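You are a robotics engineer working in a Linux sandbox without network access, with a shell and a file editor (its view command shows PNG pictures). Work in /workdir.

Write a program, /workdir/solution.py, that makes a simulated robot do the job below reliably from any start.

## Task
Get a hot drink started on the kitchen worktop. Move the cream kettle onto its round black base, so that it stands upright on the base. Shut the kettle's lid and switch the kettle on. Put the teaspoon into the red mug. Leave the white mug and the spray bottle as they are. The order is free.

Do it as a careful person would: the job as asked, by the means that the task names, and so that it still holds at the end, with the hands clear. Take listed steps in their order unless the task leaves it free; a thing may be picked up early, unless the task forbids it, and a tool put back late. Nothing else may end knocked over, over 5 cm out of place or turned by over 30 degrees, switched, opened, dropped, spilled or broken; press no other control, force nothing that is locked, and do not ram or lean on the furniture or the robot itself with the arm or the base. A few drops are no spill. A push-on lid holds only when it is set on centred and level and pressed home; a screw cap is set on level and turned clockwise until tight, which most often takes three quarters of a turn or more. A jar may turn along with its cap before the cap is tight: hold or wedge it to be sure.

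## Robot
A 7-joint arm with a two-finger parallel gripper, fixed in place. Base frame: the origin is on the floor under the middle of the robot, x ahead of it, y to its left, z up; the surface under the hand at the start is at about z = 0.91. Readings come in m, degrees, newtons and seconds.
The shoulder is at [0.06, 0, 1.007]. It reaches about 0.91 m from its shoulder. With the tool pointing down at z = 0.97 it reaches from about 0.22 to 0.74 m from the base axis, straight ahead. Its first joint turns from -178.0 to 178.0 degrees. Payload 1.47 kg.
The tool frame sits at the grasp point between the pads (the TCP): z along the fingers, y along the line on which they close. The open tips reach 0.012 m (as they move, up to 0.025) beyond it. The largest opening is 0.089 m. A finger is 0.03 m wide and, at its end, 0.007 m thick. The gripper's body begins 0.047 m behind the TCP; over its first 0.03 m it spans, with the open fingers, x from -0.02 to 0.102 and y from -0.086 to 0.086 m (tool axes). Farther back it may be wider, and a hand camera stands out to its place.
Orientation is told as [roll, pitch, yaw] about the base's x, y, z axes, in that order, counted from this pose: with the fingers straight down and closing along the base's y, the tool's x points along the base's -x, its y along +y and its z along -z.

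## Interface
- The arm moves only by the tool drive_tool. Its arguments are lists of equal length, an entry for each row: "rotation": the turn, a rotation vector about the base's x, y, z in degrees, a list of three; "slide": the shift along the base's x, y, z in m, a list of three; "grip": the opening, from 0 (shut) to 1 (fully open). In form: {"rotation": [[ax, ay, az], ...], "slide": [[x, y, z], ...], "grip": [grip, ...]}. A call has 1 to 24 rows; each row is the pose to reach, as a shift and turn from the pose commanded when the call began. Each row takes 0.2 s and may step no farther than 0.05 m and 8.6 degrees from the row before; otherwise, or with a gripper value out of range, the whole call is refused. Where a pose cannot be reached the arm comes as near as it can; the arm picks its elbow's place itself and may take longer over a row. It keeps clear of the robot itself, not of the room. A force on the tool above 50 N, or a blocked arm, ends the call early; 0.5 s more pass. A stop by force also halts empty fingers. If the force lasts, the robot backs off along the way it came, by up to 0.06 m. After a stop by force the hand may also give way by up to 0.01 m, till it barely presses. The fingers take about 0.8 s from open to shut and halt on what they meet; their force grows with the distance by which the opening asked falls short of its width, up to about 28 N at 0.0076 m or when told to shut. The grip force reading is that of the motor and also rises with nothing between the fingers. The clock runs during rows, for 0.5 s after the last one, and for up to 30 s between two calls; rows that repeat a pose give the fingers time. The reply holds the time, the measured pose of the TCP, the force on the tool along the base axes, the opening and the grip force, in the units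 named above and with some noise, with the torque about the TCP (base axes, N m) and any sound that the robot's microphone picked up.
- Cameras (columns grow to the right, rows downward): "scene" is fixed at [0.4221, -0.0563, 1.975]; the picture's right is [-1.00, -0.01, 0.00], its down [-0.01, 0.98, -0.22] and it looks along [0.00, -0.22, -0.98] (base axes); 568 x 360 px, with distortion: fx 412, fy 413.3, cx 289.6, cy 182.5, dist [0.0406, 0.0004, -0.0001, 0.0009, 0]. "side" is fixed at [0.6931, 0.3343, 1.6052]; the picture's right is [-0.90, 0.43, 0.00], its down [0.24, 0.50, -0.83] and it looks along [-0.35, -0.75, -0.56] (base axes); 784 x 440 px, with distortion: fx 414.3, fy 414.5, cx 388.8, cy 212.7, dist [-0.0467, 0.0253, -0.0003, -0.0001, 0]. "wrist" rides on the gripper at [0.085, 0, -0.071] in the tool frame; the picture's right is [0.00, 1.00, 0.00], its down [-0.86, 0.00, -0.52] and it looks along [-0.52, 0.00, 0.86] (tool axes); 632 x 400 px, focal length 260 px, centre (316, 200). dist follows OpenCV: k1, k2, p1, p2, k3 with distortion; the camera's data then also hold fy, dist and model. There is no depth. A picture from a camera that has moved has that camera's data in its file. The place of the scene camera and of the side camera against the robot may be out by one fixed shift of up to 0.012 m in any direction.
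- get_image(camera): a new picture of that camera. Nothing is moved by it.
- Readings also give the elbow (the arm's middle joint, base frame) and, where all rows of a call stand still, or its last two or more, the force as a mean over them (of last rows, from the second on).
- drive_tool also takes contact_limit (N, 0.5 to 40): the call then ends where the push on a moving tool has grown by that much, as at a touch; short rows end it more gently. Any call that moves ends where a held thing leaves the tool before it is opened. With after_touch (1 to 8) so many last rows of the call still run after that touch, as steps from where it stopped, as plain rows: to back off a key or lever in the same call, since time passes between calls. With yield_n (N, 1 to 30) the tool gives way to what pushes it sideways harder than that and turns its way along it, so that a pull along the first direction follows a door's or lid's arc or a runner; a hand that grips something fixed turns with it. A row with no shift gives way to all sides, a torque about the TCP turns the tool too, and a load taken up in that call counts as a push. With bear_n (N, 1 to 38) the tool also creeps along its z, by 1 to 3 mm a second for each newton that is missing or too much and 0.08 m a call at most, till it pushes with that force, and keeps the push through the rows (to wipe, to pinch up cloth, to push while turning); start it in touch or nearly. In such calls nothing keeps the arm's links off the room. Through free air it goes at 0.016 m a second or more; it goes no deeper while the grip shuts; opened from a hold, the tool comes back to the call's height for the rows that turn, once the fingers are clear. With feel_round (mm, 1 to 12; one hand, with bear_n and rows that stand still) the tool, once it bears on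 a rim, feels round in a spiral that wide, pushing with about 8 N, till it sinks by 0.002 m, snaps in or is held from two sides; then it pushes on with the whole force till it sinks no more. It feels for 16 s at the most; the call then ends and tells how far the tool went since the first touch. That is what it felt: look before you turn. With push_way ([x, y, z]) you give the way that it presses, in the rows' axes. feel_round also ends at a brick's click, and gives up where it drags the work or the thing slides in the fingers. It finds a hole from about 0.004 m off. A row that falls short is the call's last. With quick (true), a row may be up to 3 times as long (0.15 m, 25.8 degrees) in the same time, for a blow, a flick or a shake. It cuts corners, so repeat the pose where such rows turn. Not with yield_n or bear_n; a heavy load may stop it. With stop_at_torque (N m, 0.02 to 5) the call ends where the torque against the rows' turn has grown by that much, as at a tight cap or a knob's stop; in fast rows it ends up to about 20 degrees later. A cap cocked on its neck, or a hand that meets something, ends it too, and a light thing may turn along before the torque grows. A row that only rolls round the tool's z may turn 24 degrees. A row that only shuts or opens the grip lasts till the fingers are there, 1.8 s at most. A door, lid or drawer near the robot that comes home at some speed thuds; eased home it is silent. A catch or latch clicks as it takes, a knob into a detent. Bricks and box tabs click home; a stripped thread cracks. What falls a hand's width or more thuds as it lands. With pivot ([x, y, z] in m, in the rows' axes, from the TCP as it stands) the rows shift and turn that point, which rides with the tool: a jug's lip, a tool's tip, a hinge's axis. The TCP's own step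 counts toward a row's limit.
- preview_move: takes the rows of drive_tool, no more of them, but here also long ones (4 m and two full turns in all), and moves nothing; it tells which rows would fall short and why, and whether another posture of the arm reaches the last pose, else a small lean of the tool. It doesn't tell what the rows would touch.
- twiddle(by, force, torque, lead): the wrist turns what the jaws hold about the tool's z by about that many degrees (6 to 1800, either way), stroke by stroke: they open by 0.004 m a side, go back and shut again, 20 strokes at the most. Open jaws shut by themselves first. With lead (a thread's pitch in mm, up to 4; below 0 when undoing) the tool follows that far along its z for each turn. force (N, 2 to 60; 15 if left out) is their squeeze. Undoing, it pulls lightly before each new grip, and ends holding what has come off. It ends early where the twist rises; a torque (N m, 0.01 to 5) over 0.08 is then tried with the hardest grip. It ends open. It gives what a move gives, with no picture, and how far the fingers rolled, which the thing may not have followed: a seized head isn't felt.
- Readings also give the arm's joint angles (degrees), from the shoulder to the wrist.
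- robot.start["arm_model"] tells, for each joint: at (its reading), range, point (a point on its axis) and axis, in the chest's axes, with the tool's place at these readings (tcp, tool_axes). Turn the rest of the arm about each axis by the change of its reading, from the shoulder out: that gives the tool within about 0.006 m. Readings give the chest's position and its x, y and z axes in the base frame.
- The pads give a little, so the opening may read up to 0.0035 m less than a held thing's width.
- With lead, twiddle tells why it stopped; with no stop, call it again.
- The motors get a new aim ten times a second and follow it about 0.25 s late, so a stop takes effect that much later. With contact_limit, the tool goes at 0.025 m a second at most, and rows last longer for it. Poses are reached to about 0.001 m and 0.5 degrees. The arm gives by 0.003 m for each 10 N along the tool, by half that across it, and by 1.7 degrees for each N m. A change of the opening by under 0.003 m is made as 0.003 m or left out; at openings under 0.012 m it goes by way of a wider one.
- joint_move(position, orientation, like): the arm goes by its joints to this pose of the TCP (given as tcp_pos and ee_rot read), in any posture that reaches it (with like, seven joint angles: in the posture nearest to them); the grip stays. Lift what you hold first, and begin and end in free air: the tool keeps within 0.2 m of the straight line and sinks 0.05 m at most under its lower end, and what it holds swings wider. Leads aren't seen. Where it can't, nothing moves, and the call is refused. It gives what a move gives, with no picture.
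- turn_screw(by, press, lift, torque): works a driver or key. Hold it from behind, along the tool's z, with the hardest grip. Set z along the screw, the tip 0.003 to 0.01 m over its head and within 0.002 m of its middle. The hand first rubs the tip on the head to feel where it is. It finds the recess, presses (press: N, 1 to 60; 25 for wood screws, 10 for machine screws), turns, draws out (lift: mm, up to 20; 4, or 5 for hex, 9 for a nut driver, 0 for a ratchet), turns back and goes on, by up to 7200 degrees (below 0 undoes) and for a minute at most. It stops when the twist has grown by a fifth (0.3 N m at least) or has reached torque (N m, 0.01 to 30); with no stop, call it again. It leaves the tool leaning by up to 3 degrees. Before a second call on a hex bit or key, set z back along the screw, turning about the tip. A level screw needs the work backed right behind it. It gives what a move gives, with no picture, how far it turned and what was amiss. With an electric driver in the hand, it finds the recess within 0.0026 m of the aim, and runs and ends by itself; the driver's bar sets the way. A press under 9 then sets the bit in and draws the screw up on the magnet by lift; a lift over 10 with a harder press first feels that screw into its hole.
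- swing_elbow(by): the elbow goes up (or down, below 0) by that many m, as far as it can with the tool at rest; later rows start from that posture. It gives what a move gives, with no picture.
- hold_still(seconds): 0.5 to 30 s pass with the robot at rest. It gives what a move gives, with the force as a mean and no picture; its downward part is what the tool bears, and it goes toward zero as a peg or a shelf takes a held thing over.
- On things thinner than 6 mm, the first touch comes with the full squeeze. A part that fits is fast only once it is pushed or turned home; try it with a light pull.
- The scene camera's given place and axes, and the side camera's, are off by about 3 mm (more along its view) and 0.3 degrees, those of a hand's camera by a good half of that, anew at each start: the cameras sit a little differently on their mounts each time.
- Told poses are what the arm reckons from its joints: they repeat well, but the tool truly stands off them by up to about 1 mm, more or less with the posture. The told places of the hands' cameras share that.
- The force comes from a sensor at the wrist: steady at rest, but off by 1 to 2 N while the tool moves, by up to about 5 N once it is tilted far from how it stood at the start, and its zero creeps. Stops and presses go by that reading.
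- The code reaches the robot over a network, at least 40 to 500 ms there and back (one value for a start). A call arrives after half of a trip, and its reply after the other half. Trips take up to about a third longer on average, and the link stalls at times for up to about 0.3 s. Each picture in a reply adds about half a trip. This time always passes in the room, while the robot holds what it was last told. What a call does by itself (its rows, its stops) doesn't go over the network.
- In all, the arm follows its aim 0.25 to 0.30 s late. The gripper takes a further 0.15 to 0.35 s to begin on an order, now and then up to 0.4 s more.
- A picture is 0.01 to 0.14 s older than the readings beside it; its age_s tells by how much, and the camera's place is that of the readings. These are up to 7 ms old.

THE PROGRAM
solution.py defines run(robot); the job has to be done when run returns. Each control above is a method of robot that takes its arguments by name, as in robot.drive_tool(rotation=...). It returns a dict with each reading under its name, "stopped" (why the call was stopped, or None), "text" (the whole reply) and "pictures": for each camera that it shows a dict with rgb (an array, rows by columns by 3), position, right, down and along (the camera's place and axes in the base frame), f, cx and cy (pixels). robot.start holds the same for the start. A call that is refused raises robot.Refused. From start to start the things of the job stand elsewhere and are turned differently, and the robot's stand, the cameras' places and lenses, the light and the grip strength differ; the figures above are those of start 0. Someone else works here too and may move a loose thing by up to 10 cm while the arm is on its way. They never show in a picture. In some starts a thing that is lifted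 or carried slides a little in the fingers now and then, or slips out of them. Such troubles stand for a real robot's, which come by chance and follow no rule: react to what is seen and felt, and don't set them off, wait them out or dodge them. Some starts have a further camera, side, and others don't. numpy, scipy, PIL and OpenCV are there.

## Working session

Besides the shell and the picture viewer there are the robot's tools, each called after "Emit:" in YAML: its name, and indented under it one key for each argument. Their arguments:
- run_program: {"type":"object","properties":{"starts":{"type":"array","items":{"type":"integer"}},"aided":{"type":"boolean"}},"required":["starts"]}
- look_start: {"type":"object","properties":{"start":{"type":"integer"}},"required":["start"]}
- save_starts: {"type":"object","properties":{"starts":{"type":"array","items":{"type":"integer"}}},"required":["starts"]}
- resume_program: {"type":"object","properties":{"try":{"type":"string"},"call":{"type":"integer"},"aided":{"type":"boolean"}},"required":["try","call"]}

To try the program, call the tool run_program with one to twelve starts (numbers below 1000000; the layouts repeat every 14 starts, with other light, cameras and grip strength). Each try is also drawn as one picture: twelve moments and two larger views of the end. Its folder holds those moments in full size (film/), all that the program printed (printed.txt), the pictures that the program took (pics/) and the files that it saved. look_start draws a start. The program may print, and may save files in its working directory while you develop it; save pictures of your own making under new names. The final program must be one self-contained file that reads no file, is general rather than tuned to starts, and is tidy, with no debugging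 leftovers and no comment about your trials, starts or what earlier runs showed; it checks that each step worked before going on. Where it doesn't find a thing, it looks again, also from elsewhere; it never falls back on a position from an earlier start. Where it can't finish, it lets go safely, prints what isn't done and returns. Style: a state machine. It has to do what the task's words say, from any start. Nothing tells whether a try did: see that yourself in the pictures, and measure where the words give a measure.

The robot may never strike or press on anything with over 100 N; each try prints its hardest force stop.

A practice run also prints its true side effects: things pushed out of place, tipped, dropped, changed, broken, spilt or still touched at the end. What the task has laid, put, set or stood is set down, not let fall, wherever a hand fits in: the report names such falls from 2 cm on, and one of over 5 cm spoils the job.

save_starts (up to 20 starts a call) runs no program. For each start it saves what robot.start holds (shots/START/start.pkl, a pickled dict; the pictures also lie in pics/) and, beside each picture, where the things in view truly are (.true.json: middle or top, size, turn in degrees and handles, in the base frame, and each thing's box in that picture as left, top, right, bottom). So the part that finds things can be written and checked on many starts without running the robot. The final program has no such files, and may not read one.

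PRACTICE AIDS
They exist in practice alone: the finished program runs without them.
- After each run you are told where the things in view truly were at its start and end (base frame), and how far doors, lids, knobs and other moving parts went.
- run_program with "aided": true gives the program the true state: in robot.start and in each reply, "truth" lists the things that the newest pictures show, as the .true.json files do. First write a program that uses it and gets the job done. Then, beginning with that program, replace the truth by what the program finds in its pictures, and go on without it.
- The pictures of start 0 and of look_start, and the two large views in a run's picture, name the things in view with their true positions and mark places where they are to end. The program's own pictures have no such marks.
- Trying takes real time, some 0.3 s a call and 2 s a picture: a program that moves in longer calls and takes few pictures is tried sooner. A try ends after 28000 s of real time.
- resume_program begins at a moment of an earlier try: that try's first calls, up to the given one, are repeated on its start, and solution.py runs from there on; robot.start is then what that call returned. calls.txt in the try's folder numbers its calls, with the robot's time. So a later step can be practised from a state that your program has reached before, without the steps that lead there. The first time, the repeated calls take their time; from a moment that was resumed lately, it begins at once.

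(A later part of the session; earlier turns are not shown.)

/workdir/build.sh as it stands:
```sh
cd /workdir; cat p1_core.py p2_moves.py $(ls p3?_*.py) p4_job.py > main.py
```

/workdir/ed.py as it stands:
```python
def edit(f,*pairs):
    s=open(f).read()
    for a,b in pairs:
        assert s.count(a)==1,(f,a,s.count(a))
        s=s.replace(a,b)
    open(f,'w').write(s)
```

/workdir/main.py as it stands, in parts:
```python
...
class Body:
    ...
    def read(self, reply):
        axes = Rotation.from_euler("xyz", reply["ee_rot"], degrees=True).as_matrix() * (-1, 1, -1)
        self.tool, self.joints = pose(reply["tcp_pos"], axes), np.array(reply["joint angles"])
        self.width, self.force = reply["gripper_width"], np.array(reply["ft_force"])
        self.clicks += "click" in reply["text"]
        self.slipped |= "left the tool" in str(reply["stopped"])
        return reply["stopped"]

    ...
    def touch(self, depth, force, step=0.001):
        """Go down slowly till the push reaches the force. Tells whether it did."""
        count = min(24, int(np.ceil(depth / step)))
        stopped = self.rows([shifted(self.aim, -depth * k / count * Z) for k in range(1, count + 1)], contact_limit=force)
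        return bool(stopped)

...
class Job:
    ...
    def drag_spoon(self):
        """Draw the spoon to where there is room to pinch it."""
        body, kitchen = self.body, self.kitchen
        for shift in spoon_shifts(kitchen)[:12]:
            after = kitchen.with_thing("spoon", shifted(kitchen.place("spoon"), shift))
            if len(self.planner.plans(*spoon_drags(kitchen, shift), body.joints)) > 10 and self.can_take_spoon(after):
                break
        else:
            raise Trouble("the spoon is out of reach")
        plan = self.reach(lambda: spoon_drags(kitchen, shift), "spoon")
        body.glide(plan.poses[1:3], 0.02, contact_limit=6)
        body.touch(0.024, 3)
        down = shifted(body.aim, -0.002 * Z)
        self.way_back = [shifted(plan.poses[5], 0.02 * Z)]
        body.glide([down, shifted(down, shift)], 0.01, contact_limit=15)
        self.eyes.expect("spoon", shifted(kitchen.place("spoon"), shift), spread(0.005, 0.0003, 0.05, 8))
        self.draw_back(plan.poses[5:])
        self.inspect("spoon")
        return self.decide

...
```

```bash
cd /workdir && cat p3a_shapes.py p3b_view.py p3c_fit.py
```

```text
# ---------------------------------------------------------------- how the things look

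# A shape is a list of convex pieces: (colour, points). Where two colours meet, the first one named here tells the edge.
DARK, RED, TEAL, CREAM, GREY, PALE, WHITE, NOTHING = range(8)


def ring(radius, z=0.0, count=28):
    return radius * heading(np.arange(count) * 360 / count) + z * Z


def drum(colour, *levels):
    """A piece for each stretch between the levels (z, radius)."""
    return [(colour, np.vstack([ring(r0, z0), ring(r1, z1)])) for (z0, r0), (z1, r1) in zip(levels, levels[1:])]


def block(colour, low, high, count=2):
    return [(colour, np.array(list(itertools.product(*np.linspace(low, high, count).T))))]


def bent_rod(colour, path, wide, thick):
    """A rod along a path in the plane y = 0; wide and thick are its half widths across and in that plane."""
    path = np.array(path, float)
    normals, circle = np.cross(unit(np.gradient(path, axis=0)), Y), ring(1.02, count=12)
    rings = [point + circle[:, :1] * w * Y + circle[:, 1:2] * t * normal
             for point, normal, w, t in zip(path, normals, np.broadcast_to(wide, len(path)), np.broadcast_to(thick, len(path)))]
    return [(colour, np.vstack(pair)) for pair in zip(rings, rings[1:])]


def placed(frame, shape):
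    return [(colour, at(frame, points)) for colour, points in shape]


def mug_shape(wall, handle, mouth):
    return drum(wall, (0.001, 0.035), (0.012, 0.0375), (0.089, 0.038), (MUG_HEIGHT, mouth + 0.001)) + [(GREY, ring(mouth, MUG_HEIGHT + 0.0005))] \
        + bent_rod(handle, MUG_HANDLE, 0.0057, 0.005)


def cut_flat(shape):
    return [(colour, np.maximum(points, (-0.0415, -1, -1))) for colour, points in shape]


KETTLE_BODY = drum(DARK, (0.002, 0.076), (0.015, 0.078)) + drum(CREAM, (0.015, 0.078), (0.03, 0.078), (0.11, 0.0693), (0.193, 0.06)) \
    + [(DARK, ring(0.057, 0.195))] + bent_rod(DARK, HANDLE, 0.0106, 0.0106)
KETTLE_LID = placed(pose((-0.0616, 0, 0)), cut_flat(drum(DARK, (-0.005, 0.055), (0.001, 0.059), (0.007, 0.038)))) \
    + placed(pose(KNOB), drum(DARK, (-0.0065, 0.011), (-0.0005, 0.011)))
KETTLE_SWITCH = block(DARK, (0.005, -0.0045, -0.004), (0.028, 0.0045, 0.0015)) + block(DARK, (0.026, -0.011, -0.0035), (0.052, 0.011, 0.0025))
BOTTLE_OVAL = ring(1) * (0.051, 0.028, 0)
BOTTLE = [(NOTHING, np.vstack([BOTTLE_OVAL, BOTTLE_OVAL + 0.1 * Z])), (NOTHING, np.vstack([BOTTLE_OVAL + 0.105 * Z, ring(0.013, 0.18)])),
          (TEAL, np.vstack([BOTTLE_OVAL[16:27] + z * Z for z in (0.01, 0.095)]))] \
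    + drum(NOTHING, (0.18, 0.013), (0.207, 0.012)) + drum(TEAL, (0.207, 0.016), (0.225, 0.016), (0.24, 0.011)) \
    + block(NOTHING, (-0.042, -0.012, 0.242), (0.034, 0.012, 0.268)) + block(TEAL, (-0.058, -0.008, 0.249), (-0.042, 0.008, 0.265)) \
    + bent_rod(TEAL, ((-0.037, 0, 0.24), (-0.044, 0, 0.215), (-0.042, 0, 0.2)), 0.006, 0.0035)
SPOON = bent_rod(GREY, ((-0.069, 0, 0.0013), (-0.035, 0, 0.0035), (0, 0, 0.01), (0.028, 0, 0.012)), (0.0036, 0.0034, 0.0027, 0.0028), 0.001) \
    + [(GREY, ring(1) * (0.0215, 0.0134, 0) + (0.048, 0, 0.009))]
SHAPES = {
    "room": block(PALE, (0, 0, -0.03), (0.615, SINK[0][1], 0), 8) + block(PALE, (0, SINK[0][1], -0.03), (SINK[0][0], SINK[1][1], 0), 8),
    "base": drum(DARK, (0.001, BASE_RADIUS), (0.0205, BASE_RADIUS)),
    "red mug": mug_shape(RED, RED, 0.0372),
    "white mug": mug_shape(NOTHING, WHITE, 0.0355),
    "bottle": BOTTLE,
    "spoon": SPOON,
}
CUPBOARDS = block(DARK, (0.295, 0, 0.55), (0.62, 2, 0.55), 10)
MICROWAVE = block(DARK, *FURNITURE["microwave"], 4)


def kettle_shape(lid, switch):
    return KETTLE_BODY + placed(lid_frame(lid), KETTLE_LID) + placed(switch_frame(switch), KETTLE_SWITCH)


def robot_shape(arm, joints, width):
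    """The fingers, the mast and a piece for each of the robot's balls."""
    tip, half, fingers = tip_reach(width), width / 2, []
    for side in (-1, 1):
        pad = block(DARK, (-0.016, side * half, tip - 0.04), (0.016, side * (half + 0.011), tip + 0.001))
        link = [(x, side * y, z) for x in (-0.016, 0.016) for y, z in ((half, tip - 0.04), (half + 0.014, tip - 0.025), knuckle(width) + 0.006, (0.01, -0.05))]
        fingers += pad + [(DARK, np.array(link))]
    ball = np.vstack([ring(cosd(up), sind(up), 8) for up in (-50, 0, 50)] + [Z, -Z])
    balls = np.concatenate(arm.balls(joints[None], hand_balls(width)[1]), 1)[0]
    return placed(arm.forward(joints[None])[1][0], fingers) + placed(pose((*ROBOT_POSTS[1][:2], 0)), drum(DARK, (0.9, 0.03), (1.45, 0.03))) \
        + [(DARK, centre + 1.1 * radius * ball) for centre, radius in zip(balls[:, :3], balls[:, 3])]


# ---------------------------------------------------------------- pictures

# Points on a shape's edges, with the way out of the edge's first colour, the size of a pixel there, and their spacing.
Probes = namedtuple("Probes", "points normals colours pixel spacing")


class View:
    """A picture with its camera, and with a map for each colour."""

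    def __init__(self, name, picture, tints):
        self.name = name
        self.told = self.frame = pose(picture["position"], np.transpose([picture["right"], picture["down"], picture["along"]]))
        self.lens = np.array([[picture["f"], 0, picture["cx"] - 0.5], [0, picture.get("fy", picture["f"]), picture["cy"] - 0.5], [0, 0, 1]])
        image = np.dstack([picture["rgb"], np.ones(picture["rgb"].shape[:2])]).astype(np.float32)
        if picture.get("dist") is not None:
            image = cv2.undistort(image, self.lens, np.array(picture["dist"], float))
        self.image, self.blank = cv2.GaussianBlur(image[..., :3], (0, 0), 0.6), image[..., 3] < 0.99
        self.blank[[0, -1]] = self.blank[:, [0, -1]] = True
        self.size = np.array(image.shape[1::-1])
        self.plain = self.colour_maps(tints)
        self.backdrop = self.hidden = self.maps = None

    def colour_maps(self, tints):
        """The bright parts of a kitchen are mostly white. They give the exposure and, over all pictures, the camera's tint."""
        pixels = self.image[::4, ::4].reshape(-1, 3)
        bright = pixels[np.argsort(pixels.max(1))[int(0.7 * len(pixels)):int(0.95 * len(pixels))]]
        tints.append(np.median(bright / bright.mean(1, keepdims=True), 0))
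        r, g, b = np.moveaxis(self.image / np.float32(np.median(tints, 0) * bright.mean()), -1, 0)
        value = (r + g + b) / 3
        light = np.log(value + 0.08)
        dark = np.clip((0.55 - value) / 0.33, 0, 1)
        red = np.clip(((r - np.maximum(g, b)) / (value + 0.08) - 0.2) / 0.4, 0, 1)
        teal = np.clip(((np.minimum(g, b) - r) / (value + 0.15) - 0.1) / 0.25, 0, 1)
        cream = np.clip(((np.minimum(r, g) - b) / (value + 0.1) - 0.02) / 0.09, 0, 1)
        ridges = cv2.morphologyEx(light, cv2.MORPH_TOPHAT, cv2.getStructuringElement(cv2.MORPH_ELLIPSE, (11, 11)))
        return np.stack([dark * (1 - red), red, teal, cream, -light / 0.25, light / 0.35, np.minimum(ridges / 0.1, 1)])

    def rays(self, points):
        return (points - self.frame[:3, 3]) @ self.frame[:3, :3] @ self.lens.T

    def project(self, points):
        rays = self.rays(points)
        return rays[..., :2] / np.maximum(rays[..., 2:], 0.005), rays[..., 2]

    def paint(self, shape, canvas):
        """Paint each piece's colour and turn, the far ones first. Gives the corners of each as it is seen."""
        points = np.vstack([piece for _, piece in shape])
        pixels, depths = self.project(points)
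        pixels = np.clip(pixels, -30000, 30000).astype(np.float32)
        starts = np.cumsum([0] + [len(piece) for _, piece in shape])
        distances = np.linalg.norm(np.add.reduceat(points, starts[:-1]) / np.diff(starts)[:, None] - self.frame[:3, 3], axis=1)
        corners = []
        for k in np.argsort(-distances):
            ahead = starts[k] + np.flatnonzero(depths[starts[k]:starts[k + 1]] > 0.02)
            if len(ahead) > 2:
                hull = ahead[cv2.convexHull(pixels[ahead], returnPoints=False)[:, 0]]
                cv2.fillConvexPoly(canvas, np.round(pixels[hull] * 8).astype(np.int32), int(shape[k][0] + 8 * len(corners)), shift=3)
                corners.append(points[hull])
        return corners

    def painted(self, shape):
        canvas = np.full(self.size[::-1], -1, np.int16)
        if shape:
            self.paint(shape, canvas)
        return canvas

    def distance(self, shape):
        return np.linalg.norm(np.vstack([piece for _, piece in shape]).mean(0) - self.frame[:3, 3])

    def surround(self, before, behind):
        """Set what hides the thing that is sought, and what shows behind it."""
        self.backdrop = self.painted(behind) % 8 - 8
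        self.hidden = cv2.dilate(np.uint8((self.painted(before) >= 0) | self.blank), np.ones((5, 5), np.uint8)) > 0
        self.maps = self.plain + np.where(self.hidden, np.float32(np.nan), np.float32(0))

    def pick(self, image, points):
        x, y = np.clip(np.round(self.project(points)[0]), 0, self.size - 1).astype(int).T
        return image[y, x]

    def whiteness(self, points):
        x, y = np.moveaxis(self.project(points)[0], -1, 0).astype(np.float32)
        return cv2.remap(self.image.min(2), x, y, cv2.INTER_LINEAR, borderMode=cv2.BORDER_REPLICATE)

    def outline(self, shape, most):
        """Probes along the edges of the shape that this picture should show."""
        canvas = self.backdrop.copy()
        corners = self.paint(shape, canvas)
        if not corners:
            return None
        turn = np.repeat(np.arange(len(corners)), [len(hull) for hull in corners])
        begins, ends = np.vstack(corners), np.vstack([np.roll(hull, -1, 0) for hull in corners])
        sights = begins - self.frame[:3, 3]
        normals = np.cross(ends - begins, sights)
        lengths = np.linalg.norm(normals, axis=1) / np.linalg.norm(sights, axis=1)
        along = np.r_[0, np.cumsum(lengths)]
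        spacing = along[-1] / (4 * most)
        marks = (np.arange(4 * most) + 0.5) * spacing
        side = np.searchsorted(along, marks) - 1
        points = begins[side] + (ends - begins)[side] * ((marks - along[side]) / lengths[side])[:, None]
        normals, turn = unit(normals[side]), turn[side]
        pixel = self.project(points)[1] / self.lens[0, 0]
        inner, outer = (self.pick(canvas, points + way * pixel[:, None] * normals) for way in (-0.7, 1.8))
        edge = (inner // 8 == turn) & (outer // 8 < turn) & np.where(outer < 0, inner % 8 < outer % 8, inner % 8 != outer % 8)
        seen = np.flatnonzero(edge & ~self.pick(self.hidden, points))
        if len(seen) < 4:
            return None
        every = int(np.ceil(len(seen) / most))
        seen = seen[::every]
        inner, outer = inner[seen] % 8, outer[seen] % 8
        return Probes(points[seen], normals[seen] * np.where(inner < outer, 1, -1)[:, None], np.minimum(inner, outer), pixel[seen], spacing * every)

    def contrasts(self, probes, shifts, reach):
        """How much of its colour each probe has on the inner side and not on the outer, when it is shifted.

        The shifts are given for each probe or for all. Where a side is hidden, the result is not a number.
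        """
        shifts = (shifts @ self.frame[:3, :3] @ self.lens.T).astype(np.float32)
        sides = []
        for way in (-1, 1):
            rays = self.rays(probes.points + way * reach[:, None] * probes.normals).astype(np.float32)
            x, y, depth = (rays[:, None, k] + shifts[..., k] for k in range(3))
            depth = np.maximum(depth, 0.005)
            y = np.clip(y / depth, 0, int(self.size[1]) - 1) + np.float32(probes.colours * self.size[1])[:, None]
            sides.append(cv2.remap(self.maps.reshape(-1, self.size[0]), x / depth, y, cv2.INTER_LINEAR, borderMode=cv2.BORDER_REPLICATE))
        return np.maximum(sides[0] - sides[1], 0)

    def edges(self, probes, width):
        """Seek each probe's edge along its normal. Gives how far off it is, and how clear."""
        places = np.arange(-6, 7)
        step = width / 6
        steps = np.nan_to_num(self.contrasts(probes, places[:, None] * (step[:, None] * probes.normals)[:, None],
                                             np.maximum(step, 1.3 * probes.pixel)))
        peak = np.argmax(np.tanh(steps)[:, 1:-1] * (1 - 0.008 * places[1:-1] ** 2), 1) + 1
        before, best, after = np.take_along_axis(steps, peak[:, None] + (-1, 0, 1), 1).T
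        offset = places[peak] + np.clip((after - before) / (2 * np.maximum(2 * best - before - after, 1e-3)), -1, 1)
        return offset * step, np.clip(2 * best - 0.2, 0, 1)


# ---------------------------------------------------------------- fitting shapes to pictures

# rough: how far the shape may be out; length: that of a usual outline; worth: as how many measurements this counts;
# bar: the agreement with a picture that speaks neither for nor against the thing; step and turns: how finely it is sought.
Traits = namedtuple("Traits", "rough length worth bar step turns")
TRAITS = {
    "room": Traits(0.0015, 3.0, 3, 0.4, 0.009, 200),
    "base": Traits(0.0006, 0.55, 10, 0.36, 0.008, 1),
    "red mug": Traits(0.0006, 0.45, 10, 0.3, 0.007, 18),
    "kettle": Traits(0.0008, 1.4, 20, 0.33, 0.008, 24),
    "bottle": Traits(0.0015, 0.5, 4, 0.19, 0.009, 12),
    "white mug": Traits(0.0008, 0.3, 5, 0.4, 0.006, 18),
    "spoon": Traits(0.0005, 0.29, 10, 0.46, 0.004, 36),
}
THINGS = list(TRAITS)[1:]

# sight: how many whole outlines the views show between them; support: how much they speak for the fit.
Fit = namedtuple("Fit", "belief sight support")


def spread(level, up, tilt, yaw):
    """The covariance of a frame's small errors: shifts along its own axes, and turns about them."""
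    return np.diag(np.r_[level, level, up, np.radians([tilt, tilt, yaw])] ** 2)


def motion_rates(frame, probes):
    """How fast each probe moves along its normal with each small error of the frame that it rides on."""
    normals = probes.normals @ frame[:3, :3]
    return np.c_[normals, np.cross((probes.points - frame[:3, 3]) @ frame[:3, :3], normals)]


class Belief:
    """A frame for each thing, a correction for each camera, and one covariance for the errors of them all."""

    def __init__(self, names):
        self.parts = {name: slice(6 * k, 6 * k + 6) for k, name in enumerate(names)}
        self.frames, self.doubt = {}, np.zeros((6 * len(names),) * 2)

    def with_frame(self, name, frame, doubt):
        other, part = copy.deepcopy(self), self.parts[name]
        other.frames[name] = frame
        other.doubt[part] = other.doubt[:, part] = 0
        other.doubt[part, part] = doubt
        return other

    def loosen(self, name, doubt):
        self.doubt[self.parts[name], self.parts[name]] += doubt

    def corrected(self, errors, doubt):
        other = copy.copy(self)
        other.doubt = doubt
        other.frames = {name: frame @ pose(errors[self.parts[name]][:3], cv2.Rodrigues(errors[self.parts[name]][3:])[0])
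                        for name, frame in self.frames.items()}
        return other

    def aim(self, views):
        for view in views:
            view.frame = view.told @ self.frames[view.name]

    def fit(self, name, shape, views):
        """Pull one thing, and the cameras with it, onto the edges in the views."""
        errors, now, traits = np.zeros(len(self.doubt)), self, TRAITS[name]
        for narrowing in (2.5, 1.8, 1.1, 0.6, 0.2, 0, 0):
            now.aim(views)
            sure, pull, sight, support = np.zeros_like(self.doubt), np.zeros_like(errors), 0.0, 0.0
            for view in views:
                probes = view.outline(placed(now.frames[name], shape), 150)
                if probes is None:
                    continue
                rates = np.zeros((len(probes.points), len(errors)))
                rates[:, self.parts[name]] = motion_rates(now.frames[name], probes)
                rates[:, self.parts[view.name]] = -motion_rates(view.frame, probes)
                noise, share = 0.8 * probes.pixel + traits.rough, probes.spacing / traits.length
                width = narrowing * np.sqrt(((rates @ self.doubt) * rates).sum(1)) + 3.2 * noise
                offsets, clear = view.edges(probes, width)
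                agrees = clear / (1 + (offsets / (0.5 * width)) ** 2) ** 2
                # Neighbouring probes err together, so a whole outline counts as only so many measurements.
                weights = agrees / noise ** 2 * traits.worth * share
                sure += rates.T @ (weights[:, None] * rates)
                pull += rates.T @ (weights * (offsets + rates @ errors))
                sight += len(offsets) * share
                support += (agrees - traits.bar * np.interp(probes.pixel, (0.0007, 0.0018), (0.7, 1))).sum() * share
            doubt = np.linalg.solve(np.eye(len(errors)) + self.doubt @ sure, self.doubt)
            errors = doubt @ pull
            now = self.corrected(errors, (doubt + doubt.T) / 2)
        return Fit(now, sight, support)


def search(shape, starts, radius, step, views, keep, room):
    """Shift the shape about each of the start frames. Gives the best few of the frames where it meets its edges."""
    line = np.arange(-radius, radius + step / 2, step)
    shifts = np.stack(np.meshgrid(line, line, [0]), -1).reshape(-1, 3)
    shifts = shifts[np.linalg.norm(shifts, axis=1) < radius + step / 2]
    peaks = []
    for start in starts:
        score = np.zeros(len(shifts))
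        for view in views:
            probes = view.outline(placed(start, shape), 60)
            if probes is not None:
                steps = view.contrasts(probes, shifts, np.maximum(0.7 * step, 1.5 * probes.pixel))
                score += np.nansum(np.minimum(steps, 0.8) - 0.2, 0) * probes.spacing
        if room is not None:
            # The lines and shadows at the worktop's borders can pass for a thing.
            score *= 1 - 0.5 * on_border(room, start[:3, 3] + shifts)
        peaks.append((score.max(), shifted(start, shifts[score.argmax()])))
    best = []
    for score, frame in sorted(peaks, key=lambda peak: -peak[0]):
        if score > 0 and all(steps_needed(frame, other, 3 * step, 40) > 1 for other in best):
            best.append(frame)
        if len(best) == keep:
            break
    return best
```

```bash
cd /workdir && cat p3d_eyes.py; cat dev_solution.py dev_run.py
```

```text
# ---------------------------------------------------------------- looking

class Eyes:
    """Keeps the kitchen up to date from the pictures of all cameras."""

    REACH, ENOUGH = 0.11, 0.08

    def __init__(self, body, kitchen):
        self.body, self.kitchen = body, kitchen
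        self.tints = {camera: [] for camera in body.robot.start["pictures"]}
        self.belief = Belief([*TRAITS, *self.tints])
        for camera in self.tints:
            doubt = spread(0.0015, 0.0025, 0.17, 0.17) if camera == "wrist" else spread(0.006, 0.007, 0.3, 0.3)
            self.belief = self.belief.with_frame(camera, np.eye(4), doubt)
        self.views, self.confirmed = [], set()

    def shape(self, name):
        return kettle_shape(self.kitchen.lid, self.kitchen.switch) if name == "kettle" else SHAPES[name]

    def expect(self, name, frame, doubt):
        self.belief = self.belief.with_frame(name, frame, doubt)
        self.publish()

    def forget(self, name):
        self.belief.frames.pop(name, None)
        self.publish()

    def publish(self):
        frames = self.belief.frames
        self.kitchen.room = frames.get("room")
        self.kitchen.places = {name: frames[name] for name in THINGS if name in frames}

    def take_pictures(self):
        body = self.body
        self.views = [View(camera, body.robot.get_image(camera=camera)["pictures"][camera], tints) for camera, tints in self.tints.items()]
        self.belief.aim(self.views)
        robot = robot_shape(body.arm, body.joints, body.width)
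        for view in self.views:
            view.blank |= view.painted(robot) >= 0
            self.belief.loosen(view.name, spread(0.0002, 0.0002, 0.01, 0.01))

    def attend(self, name, frame=None):
        """Set the views up for one thing: what is nearer than the frame hides it, what is farther shows behind it."""
        frames = self.belief.frames if frame is None else {**self.belief.frames, name: frame}
        others = [placed(frames[other], self.shape(other)) for other in THINGS if other in frames and other != name]
        cupboards = placed(frames["room"], CUPBOARDS) if "room" in frames else []
        others += [placed(frames["room"], MICROWAVE)] if cupboards else []
        self.belief.aim(self.views)
        for view in self.views:
            far = np.inf if frame is None or name == "room" else view.distance(placed(frame, self.shape(name)))
            view.surround(sum((shape for shape in others if view.distance(shape) < far), cupboards),
                          sum((shape for shape in others if view.distance(shape) >= far), []))

    def weigh(self, name, belief):
        self.attend(name, belief.frames[name])
        fit = belief.fit(name, self.shape(name), self.views)
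        if name != "room" and on_border(self.kitchen.room, fit.belief.frames[name][:3, 3]):
            return fit._replace(support=fit.support - 0.2 * fit.sight)
        return fit

    def seek(self, name, starts, radius, keep):
        """The best fits of a thing about the start frames."""
        traits = TRAITS[name]
        doubt = spread(0.7 * traits.step, 0.0003, 0.05, min(10, 140 / traits.turns))
        self.attend(name)
        frames = search(self.shape(name), starts, radius, traits.step, self.views, keep, self.kitchen.room)
        if name == "kettle":
            frames = map(self.kitchen.resting, frames)
        return [self.weigh(name, self.belief.with_frame(name, frame, doubt)) for frame in frames]

    def rivals(self, name, near):
        """Where else the thing may be: near a frame, or else anywhere on the worktop."""
        frames, turns = self.belief.frames, np.arange(0, 360, 360 / TRAITS[name].turns)
        if near is None:
            spots = at(frames["room"], list(itertools.product(np.arange(0.07, 0.6, 0.15), np.arange(0.07, 0.9, 0.15), [0])))
        else:
            spots = [near[:3, 3]]
        return self.seek(name, [standing(*spot[:2], turn) for spot in spots for turn in turns], self.REACH, 5 if near is None else 3)

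    def follow(self, name):
        """Keep a thing where it was, unless the pictures speak clearly for another place or against this one."""
        best, fits = None, []
        if name in self.belief.frames:
            self.belief.loosen(name, spread(0.001, 0, 0, 0.7))
            best = self.weigh(name, self.belief)
            if name == "kettle":
                best = self.check_lid(best)
            fits = self.rivals(name, best.belief.frames[name])
            if best.support < -self.ENOUGH - 0.3 * TRAITS[name].bar * best.sight:
                best = None
        doubted = best is None or (best.support < self.ENOUGH and best.sight > 0.8)
        if doubted and not any(fit.support > 2 * self.ENOUGH for fit in fits):
            fits += self.rivals(name, None)
        needed = self.ENOUGH + (0 if best is None else max(best.support + 0.02 * best.sight, 0.07))
        for fit in fits:
            if fit.support > needed:
                best, needed = fit, fit.support
        if best is None:
            self.belief.frames.pop(name, None)
        elif best.support > -0.1 * best.sight:
            self.belief = best.belief
            if best.support > self.ENOUGH / 2:
                self.confirmed.add(name)

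    def check_lid(self, fit):
        """Try the kettle with its lid the other way."""
        kitchen, lid = self.kitchen, self.kitchen.lid
        kitchen.lid = LID_SHUT + LID_OPEN - lid
        other = self.weigh("kettle", self.belief)
        if other.support > max(fit.support, 0) + self.ENOUGH / 2:
            return other
        kitchen.lid = lid
        return fit

    def find_room(self):
        self.take_pictures()
        starts = [turned(Z, yaw) @ pose((0.33, along, TOP)) for yaw in range(0, 360, 4) for along in np.arange(-0.9, 0.4, 0.25)]
        self.attend("room")
        rough = search(SHAPES["room"], starts, 0.19, 0.02, self.views, 4, None)
        starts = [turned(Z, turn) @ frame for frame in rough for turn in range(-3, 4)]
        best = max(self.seek("room", starts, 0.06, 4), key=lambda fit: fit.support, default=None)
        if best is None or best.support < self.ENOUGH:
            return False
        self.belief = best.belief
        self.publish()
        self.take_stock()
        return True

    def take_stock(self, held=None):
        self.confirmed = set()
        for name in THINGS:
            if name != held and not (name == "spoon" and self.kitchen.spoon_in_mug):
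                self.follow(name)
        self.belief.loosen("room", spread(0.001, 0, 0, 0.1))
        self.belief = self.weigh("room", self.belief).belief
        self.publish()

    def look(self, held=None):
        self.take_pictures()
        self.take_stock(held)

    def look_past_kettle(self, grip):
        """Look while the kettle is held. It may have turned in the fingers since it hung with this grip."""
        kettle, pivot = self.body.tool @ np.linalg.inv(grip), pose(grip[:3, 3])
        about_pivot = np.eye(6)
        about_pivot[:3, 3:] = np.cross(np.eye(3), pivot[:3, 3])
        doubt = about_pivot @ spread(0.002, 0.003, 2.5, 3) @ about_pivot.T
        self.expect("kettle", kettle, doubt)
        self.take_pictures()
        before, needed = self.belief, 0.0
        for nod, swing in itertools.product((0, -6, 6), (0, -11, 11, -22, 22)):
            guess = kettle @ pivot @ turned(Z, swing) @ turned(Y, nod) @ np.linalg.inv(pivot)
            fit = self.weigh("kettle", before.with_frame("kettle", guess, doubt))
            support = fit.support - 0.002 * np.hypot(2 * nod, swing)
            if support > needed:
                self.belief, needed = fit.belief, support
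        self.take_stock("kettle")

    def wrist_view(self):
        self.belief.aim(self.views)
        return next(view for view in self.views if view.name == "wrist")

    def rim_broken(self):
        """Whether the wrist camera shows a handle across the red mug's white rim."""
        rings = [ring(radius, MUG_HEIGHT, 120) for radius in np.linspace(0.033, 0.04, 11)]
        rim = self.wrist_view().whiteness(at(self.kitchen.place("red mug"), rings)).max(0)
        return "red mug" in self.confirmed and bool((rim < 0.75 * grey_closing(rim, 11, mode="wrap")).any())

    def lamp_lit(self):
        """Whether the wrist camera shows a bright spot on the kettle's switch."""
        spots = np.array(list(itertools.product(*[np.linspace(-0.005, 0.005, 11)] * 2, [0])))
        points = LAMP + spots[:, None] + np.vstack([0 * Z, ring(0.0065, count=12)])
        white = self.wrist_view().whiteness(at(self.kitchen.place("kettle") @ switch_frame(SWITCH_ON), points))
        return bool((white[:, 0] - white[:, 1:].max(1)).max() > 40)
import sys; sys.path.insert(0,'/workdir')
import dev_run
def run(robot): dev_run.wrapped(robot)
# dev wrapper: real Eyes, with logging against the truth (when aided)
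import sys; sys.path.insert(0,'/workdir')
import numpy as np, pickle, main as M, devtruth
from main import *
def wrapped(robot,hide_side=None,patch=None,save=True,room=None):
    tap=devtruth.Tap(robot);aided='truth' in robot.start
    if hide_side is None: hide_side=int(robot.start['pictures']['scene']['rgb'].sum())%3>0
    if hide_side: tap.start=dict(robot.start);tap.start['pictures']={k:v for k,v in robot.start['pictures'].items() if k!='side'}
    room,b=devtruth.true_room(robot.start) if aided and robot.start['time_s']==0 else (room,None)
    job=Job(tap);e=job.eyes;got={};state=['']
    print('layout',b and b[1],'cams',len(e.tints))
    def gi(camera):
        o=devtruth.Tap.__getattr__(tap,'get_image')(camera=camera);got[camera]=o;return o
    tap.get_image=gi
    def mprint(*a):
        tap.log('#%d'%tap.n,*a)
        if a[0].startswith(' ') or a[0].startswith('not'): print('#%d'%tap.n,state[0]+':',*a)
        else: state[0]=a[0]
    M.print=mprint
    stock=e.take_stock
    def take_stock(held=None):
        stock(held);T=[]
        for o in got.values(): T+=[t for t in o.get('truth',[]) if t not in T]
        k=e.kitchen;R=room if room is not None else k.room;D=devtruth.decode(T,R,k.places);s=''
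        for n in THINGS:
            if n not in k.places: s+=' %s:--'%n[:2];continue
            c='' if n in e.confirmed else '~'
            if n not in D: s+=' %s:?%s'%(n[:2],c);continue
            E=np.linalg.inv(D[n])@k.places[n];s+=' %s:%.0f/%s%s'%(n[:2],np.linalg.norm(E[:2,3])*1000,'' if n=='base' else '%.0f'%yaw_of(E),c)
        tap.log('   LOOK%02d'%devtruth.count[0],s,'lid%+d'%(k.lid-D.get('lid',k.lid)),'room %.0f'%(1000*apart(R,k.room)))
        if save: devtruth.dump(state[0],{c:o['pictures'][c] for c,o in got.items()},job.body,T,dict(held=held,room=R,belief=(dict(e.belief.frames),e.belief.doubt),lid=k.lid,tints=e.tints,start={k:v for k,v in robot.start.items() if k!='pictures'}))
    e.take_stock=take_stock
    if patch: patch(job,tap)
    job.run()
    k=job.kitchen
    print('end t%.0f calls %d troubles %d'%(tap.last['time_s'],tap.n,job.troubles),'seat %.1f'%(1000*apart(k.places['kettle'],k.places['base'])) if {'kettle','base'}<=set(k.places) else '')

class Shim:
    def __init__(s,r,start): s.r,s.start,s.Refused=r,start,r.Refused
    def __getattr__(s,n): return getattr(s.r,n)
def resumed(robot,run,n,setup):
    """setup(job,T) -> first state"""
    import vlib
    old,d,T=vlib.restore(run,n)
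    start=dict(robot.start);start['pictures']=d['pictures'];start.setdefault('arm_model',d['extra']['start']['arm_model'])
    def patch(job,tap):
        e=job.eyes;e.belief=old.eyes.belief
        for c in e.tints: e.tints[c]+=old.eyes.tints[c]
        job.kitchen.lid=old.kitchen.lid;e.publish();job.lid_latched=job.kitchen.lid==LID_SHUT
        first=setup(job,T);job.find_room=first
    wrapped(Shim(robot,start),hide_side=False,patch=patch,room=d['extra']['room'])
def holding_kettle(job,T):
    b=job.body;b.opening=0;k=job.kitchen.places['kettle'];k=standing(*at(k,.07*Z)[:2],yaw_of(k),TOP+LIFT)
    job.grip=job.hang=np.linalg.inv(k)@b.tool;job.held='kettle'
    job.taken=Taking(Plan([b.tool]*4+[shifted(b.tool,-LIFT*Z),b.tool],b.joints,b.joints,0,job.grip),b.width,1.5,0);return job.carry_kettle
```

```bash
cd /workdir && python3 - <<'E'
from ed import edit
edit('p4_job.py',("body.touch(0.024, 3)","body.touch(0.028, 3)"))
E
sh build.sh; python3 - <<'E'
import ast,re,collections
src=open('/workdir/main.py').read()
t=ast.parse(src)
names=collections.Counter(re.findall(r'[A-Za-z_][A-Za-z_0-9]*',src))
defs=set()
for n in ast.walk(t):
    if isinstance(n,(ast.FunctionDef,ast.ClassDef)): defs.add(n.name)
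    elif isinstance(n,ast.Name) and isinstance(n.ctx,ast.Store): defs.add(n.id)
    elif isinstance(n,ast.Attribute) and isinstance(n.ctx,ast.Store): defs.add(n.attr)
    elif isinstance(n,ast.arg): defs.add(n.arg)
print([d for d in defs if names[d]<2])
# unused locals
for f in ast.walk(t):
    if isinstance(f,ast.FunctionDef):
        st={n.id for n in ast.walk(f) if isinstance(n,ast.Name) and isinstance(n.ctx,ast.Store)}|{a.arg for a in f.args.args}
        ld={n.id for n in ast.walk(f) if isinstance(n,ast.Name) and isinstance(n.ctx,ast.Load)}
        u=st-ld-{'_','self'}
        if u: print(f.name,u)
L=src.split('\n')
print(len(L),[ (w,sum(len(l)>w for l in L)) for w in (120,130,140)])
for i,l in enumerate(L):
    if len(l)>130: print(i+1,len(l),l.strip()[:70])
E
```

```text
['KETTLE_WALL']
lid_nudges {'tilt'}
1798 [(120, 47), (130, 23), (140, 7)]
183 131 pads.append(beads(0.0065, (x, side * (half + 0.005), tip - 0.006), (x,
551 131 return options, [Leg(things, BAR_OPENING), Leg(things, BAR_OPENING, ne
632 132 for (tilt, axes), skew, bank in itertools.product(leaning((15, 5, 27, 
666 134 options.append(Option([backed(above, 0.05), above, contact, shifted(co
710 135 cameras[:, :3] = np.stack([right, np.cross(right, away), -away, points
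756 146 return drum(wall, (0.001, 0.035), (0.012, 0.0375), (0.089, 0.038), (MU
764 134 KETTLE_BODY = drum(DARK, (0.002, 0.076), (0.015, 0.078)) + drum(CREAM,
768 142 KETTLE_SWITCH = block(DARK, (0.005, -0.0045, -0.004), (0.028, 0.0045, 
770 137 BOTTLE = [(NOTHING, np.vstack([BOTTLE_OVAL, BOTTLE_OVAL + 0.1 * Z])), 
773 133 + block(NOTHING, (-0.042, -0.012, 0.242), (0.034, 0.012, 0.268)) + blo
775 142 SPOON = bent_rod(GREY, ((-0.069, 0, 0.0013), (-0.035, 0, 0.0035), (0, 
778 136 "room": block(PALE, (0, 0, -0.03), (0.615, SINK[0][1], 0), 8) + block(
798 159 link = [(x, side * y, z) for x in (-0.016, 0.016) for y, z in ((half, 
802 141 return placed(arm.forward(joints[None])[1][0], fingers) + placed(pose(
818 140 self.lens = np.array([[picture["f"], 0, picture["cx"] - 0.5], [0, pict
862 133 cv2.fillConvexPoly(canvas, np.round(pixels[hull] * 8).astype(np.int32)
915 148 return Probes(points[seen], normals[seen] * np.where(inner < outer, 1,
929 137 sides.append(cv2.remap(self.maps.reshape(-1, self.size[0]), x / depth,
1092 139 self.views = [View(camera, body.robot.get_image(camera=camera)["pictur
1135 133 return self.seek(name, [standing(*spot[:2], turn) for spot in spots fo
1350 147 "kettle": Sight("kettle", np.vstack([(0, 0, 0.2), (0.125, 0, 0.1), rin
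1640 139 if self.planner.plans(*kettle_turns(kitchen, turn), body.joints) and s
1751 134 self.eyes.expect("kettle", self.kitchen.resting(body.aim @ np.linalg.i
```

```bash
cd /workdir && awk 'length>120 {print FILENAME":"FNR": "$0}' p1_core.py p2_moves.py p3a_shapes.py p3b_view.py p3c_fit.py p3d_eyes.py p4_job.py
```

```text
p1_core.py:153: SPOON_BALLS = np.vstack([beads(0.006, SPOON_END, SPOON_NECK, gap=0.015), beads(0.013, (0.04, 0, 0.008), (0.058, 0, 0.007))])
p1_core.py:174:     return np.array([np.interp(opening, [0, 0.045, FULL_OPENING], v) for v in ([0.045, 0.063, 0.079], [-0.044, -0.051, -0.068])])
p1_core.py:183:             pads.append(beads(0.0065, (x, side * (half + 0.005), tip - 0.006), (x, side * (half + 0.006), tip - 0.032), gap=0.014))
p1_core.py:395:                 gap = np.minimum(gap, self.room_left(new, leg, loads[index] if leg.laden else None, load_margins[index]))
p2_moves.py:94:     return options, [Leg(things, BAR_OPENING), Leg(things, BAR_OPENING, near=("kettle", "handle", "lid")), in_loop, in_loop, laden]
p2_moves.py:175:     for (tilt, axes), skew, bank in itertools.product(leaning((15, 5, 27, -6), [180], (0, 180)), (0, -13, 13), (0, -9, 9, -17, 17)):
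p2_moves.py:186:     return options, [Leg(things, SPOON_OPENING), low, low, Leg(things, 0.004, touch=("top",), laden=True, rests=("top",))]
p2_moves.py:192:     ways = np.array([[shifted(kitchen.place("spoon"), part * shift) for part in np.linspace(0, 1, 8)] for shift in shifts])
p2_moves.py:209:             options.append(Option([backed(above, 0.05), above, contact, shifted(contact, shift), backed(shifted(above, shift), 0.03)],
p2_moves.py:226:     return options, [Leg(things, 0.004, laden=True), Leg(things, 0.004, near=("red mug",), laden=True, rests=("top", "red mug")),
p2_moves.py:253:     cameras[:, :3] = np.stack([right, np.cross(right, away), -away, points.mean(0) + away * random.uniform(*distances, (count, 1))], 2)
p3a_shapes.py:27:              for point, normal, w, t in zip(path, normals, np.broadcast_to(wide, len(path)), np.broadcast_to(thick, len(path)))]
p3a_shapes.py:36:     return drum(wall, (0.001, 0.035), (0.012, 0.0375), (0.089, 0.038), (MUG_HEIGHT, mouth + 0.001)) + [(GREY, ring(mouth, MUG_HEIGHT + 0.0005))] \
p3a_shapes.py:44: KETTLE_BODY = drum(DARK, (0.002, 0.076), (0.015, 0.078)) + drum(CREAM, (0.015, 0.078), (0.03, 0.078), (0.11, 0.0693), (0.193, 0.06)) \
p3a_shapes.py:48: KETTLE_SWITCH = block(DARK, (0.005, -0.0045, -0.004), (0.028, 0.0045, 0.0015)) + block(DARK, (0.026, -0.011, -0.0035), (0.052, 0.011, 0.0025))
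p3a_shapes.py:50: BOTTLE = [(NOTHING, np.vstack([BOTTLE_OVAL, BOTTLE_OVAL + 0.1 * Z])), (NOTHING, np.vstack([BOTTLE_OVAL + 0.105 * Z, ring(0.013, 0.18)])),
p3a_shapes.py:53:     + block(NOTHING, (-0.042, -0.012, 0.242), (0.034, 0.012, 0.268)) + block(TEAL, (-0.058, -0.008, 0.249), (-0.042, 0.008, 0.265)) \
p3a_shapes.py:55: SPOON = bent_rod(GREY, ((-0.069, 0, 0.0013), (-0.035, 0, 0.0035), (0, 0, 0.01), (0.028, 0, 0.012)), (0.0036, 0.0034, 0.0027, 0.0028), 0.001) \
p3a_shapes.py:58:     "room": block(PALE, (0, 0, -0.03), (0.615, SINK[0][1], 0), 8) + block(PALE, (0, SINK[0][1], -0.03), (SINK[0][0], SINK[1][1], 0), 8),
p3a_shapes.py:78:         link = [(x, side * y, z) for x in (-0.016, 0.016) for y, z in ((half, tip - 0.04), (half + 0.014, tip - 0.025), knuckle(width) + 0.006, (0.01, -0.05))]
p3a_shapes.py:82:     return placed(arm.forward(joints[None])[1][0], fingers) + placed(pose((*ROBOT_POSTS[1][:2], 0)), drum(DARK, (0.9, 0.03), (1.45, 0.03))) \
p3b_view.py:14:         self.told = self.frame = pose(picture["position"], np.transpose([picture["right"], picture["down"], picture["along"]]))
p3b_view.py:15:         self.lens = np.array([[picture["f"], 0, picture["cx"] - 0.5], [0, picture.get("fy", picture["f"]), picture["cy"] - 0.5], [0, 0, 1]])
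p3b_view.py:26:         """The bright parts of a kitchen are mostly white. They give the exposure and, over all pictures, the camera's tint."""
p3b_view.py:53:         distances = np.linalg.norm(np.add.reduceat(points, starts[:-1]) / np.diff(starts)[:, None] - self.frame[:3, 3], axis=1)
p3b_view.py:59:                 cv2.fillConvexPoly(canvas, np.round(pixels[hull] * 8).astype(np.int32), int(shape[k][0] + 8 * len(corners)), shift=3)
p3b_view.py:105:         edge = (inner // 8 == turn) & (outer // 8 < turn) & np.where(outer < 0, inner % 8 < outer % 8, inner % 8 != outer % 8)
p3b_view.py:112:         return Probes(points[seen], normals[seen] * np.where(inner < outer, 1, -1)[:, None], np.minimum(inner, outer), pixel[seen], spacing * every)
p3b_view.py:126:             sides.append(cv2.remap(self.maps.reshape(-1, self.size[0]), x / depth, y, cv2.INTER_LINEAR, borderMode=cv2.BORDER_REPLICATE))
p3c_fit.py:6: # bar: the agreement with a picture that speaks neither for nor against the thing; step and turns: how finely it is sought.
p3d_eyes.py:37:         self.views = [View(camera, body.robot.get_image(camera=camera)["pictures"][camera], tints) for camera, tints in self.tints.items()]
p3d_eyes.py:77:             spots = at(frames["room"], list(itertools.product(np.arange(0.07, 0.6, 0.15), np.arange(0.07, 0.9, 0.15), [0])))
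p3d_eyes.py:80:         return self.seek(name, [standing(*spot[:2], turn) for spot in spots for turn in turns], self.REACH, 5 if near is None else 3)
p3d_eyes.py:119:         starts = [turned(Z, yaw) @ pose((0.33, along, TOP)) for yaw in range(0, 360, 4) for along in np.arange(-0.9, 0.4, 0.25)]
p4_job.py:29:             rotation=np.degrees(turn_between(self.aim, poses)).tolist(), slide=(poses[:, :3, 3] - self.aim[:3, 3]).tolist(),
p4_job.py:35:             line = np.concatenate([[between(a, b, part) for part in np.linspace(0, 1, 11)] for a, b in zip(path, path[1:])])
p4_job.py:80:         stopped = self.rows([shifted(self.aim, -depth * k / count * Z) for k in range(1, count + 1)], contact_limit=force)
p4_job.py:102:                     stopped = self.read(self.robot.joint_move(position=tool[:3, 3].tolist(), orientation=angles.tolist(),
p4_job.py:119:     "kettle": Sight("kettle", np.vstack([(0, 0, 0.2), (0.125, 0, 0.1), ring(0.09, count=6)]), (0.32, 0.42), (30, 55), ("kettle", "handle", "lid")),
p4_job.py:169:         waiting = [(self.tries[goal], k, goal) for k, goal in enumerate(done) if not done[goal] and self.tries[goal] < self.TRIES]
p4_job.py:247:             self.eyes.expect(held, self.kitchen.resting(body.aim @ np.linalg.inv(self.grip)), spread(0.006, 0.0015, 0.8, 5))
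p4_job.py:275:             if len(self.planner.plans(*switch_presses(kitchen.with_thing("kettle", plan.note)), plan.last)) > 25 - 4000 * give:
p4_job.py:307:             spots = [(x, middle + y, z) for x in (0.03, 0.2, 0.37, 0.54) for y in (-0.2, 0, 0.2) for z in (0.01, 0.03 + 0.3 * x)]
p4_job.py:409:             if self.planner.plans(*kettle_turns(kitchen, turn), body.joints) and self.can_move_kettle(kitchen.with_thing("kettle", after)):
p4_job.py:423:             self.eyes.expect("kettle", kitchen.resting(body.aim @ np.linalg.inv(plan.note)), spread(0.008, 0.0003, 0.05, 8))
p4_job.py:520:                 self.eyes.expect("kettle", self.kitchen.resting(body.aim @ np.linalg.inv(self.grip)), spread(0.015, 0.0003, 0.05, 12))
p4_job.py:547:             body.follow(self.planner.route(body.joints, pick.last, leg, balls_at(np.linalg.inv(self.grip), SPOON_BALLS)) or [])
```

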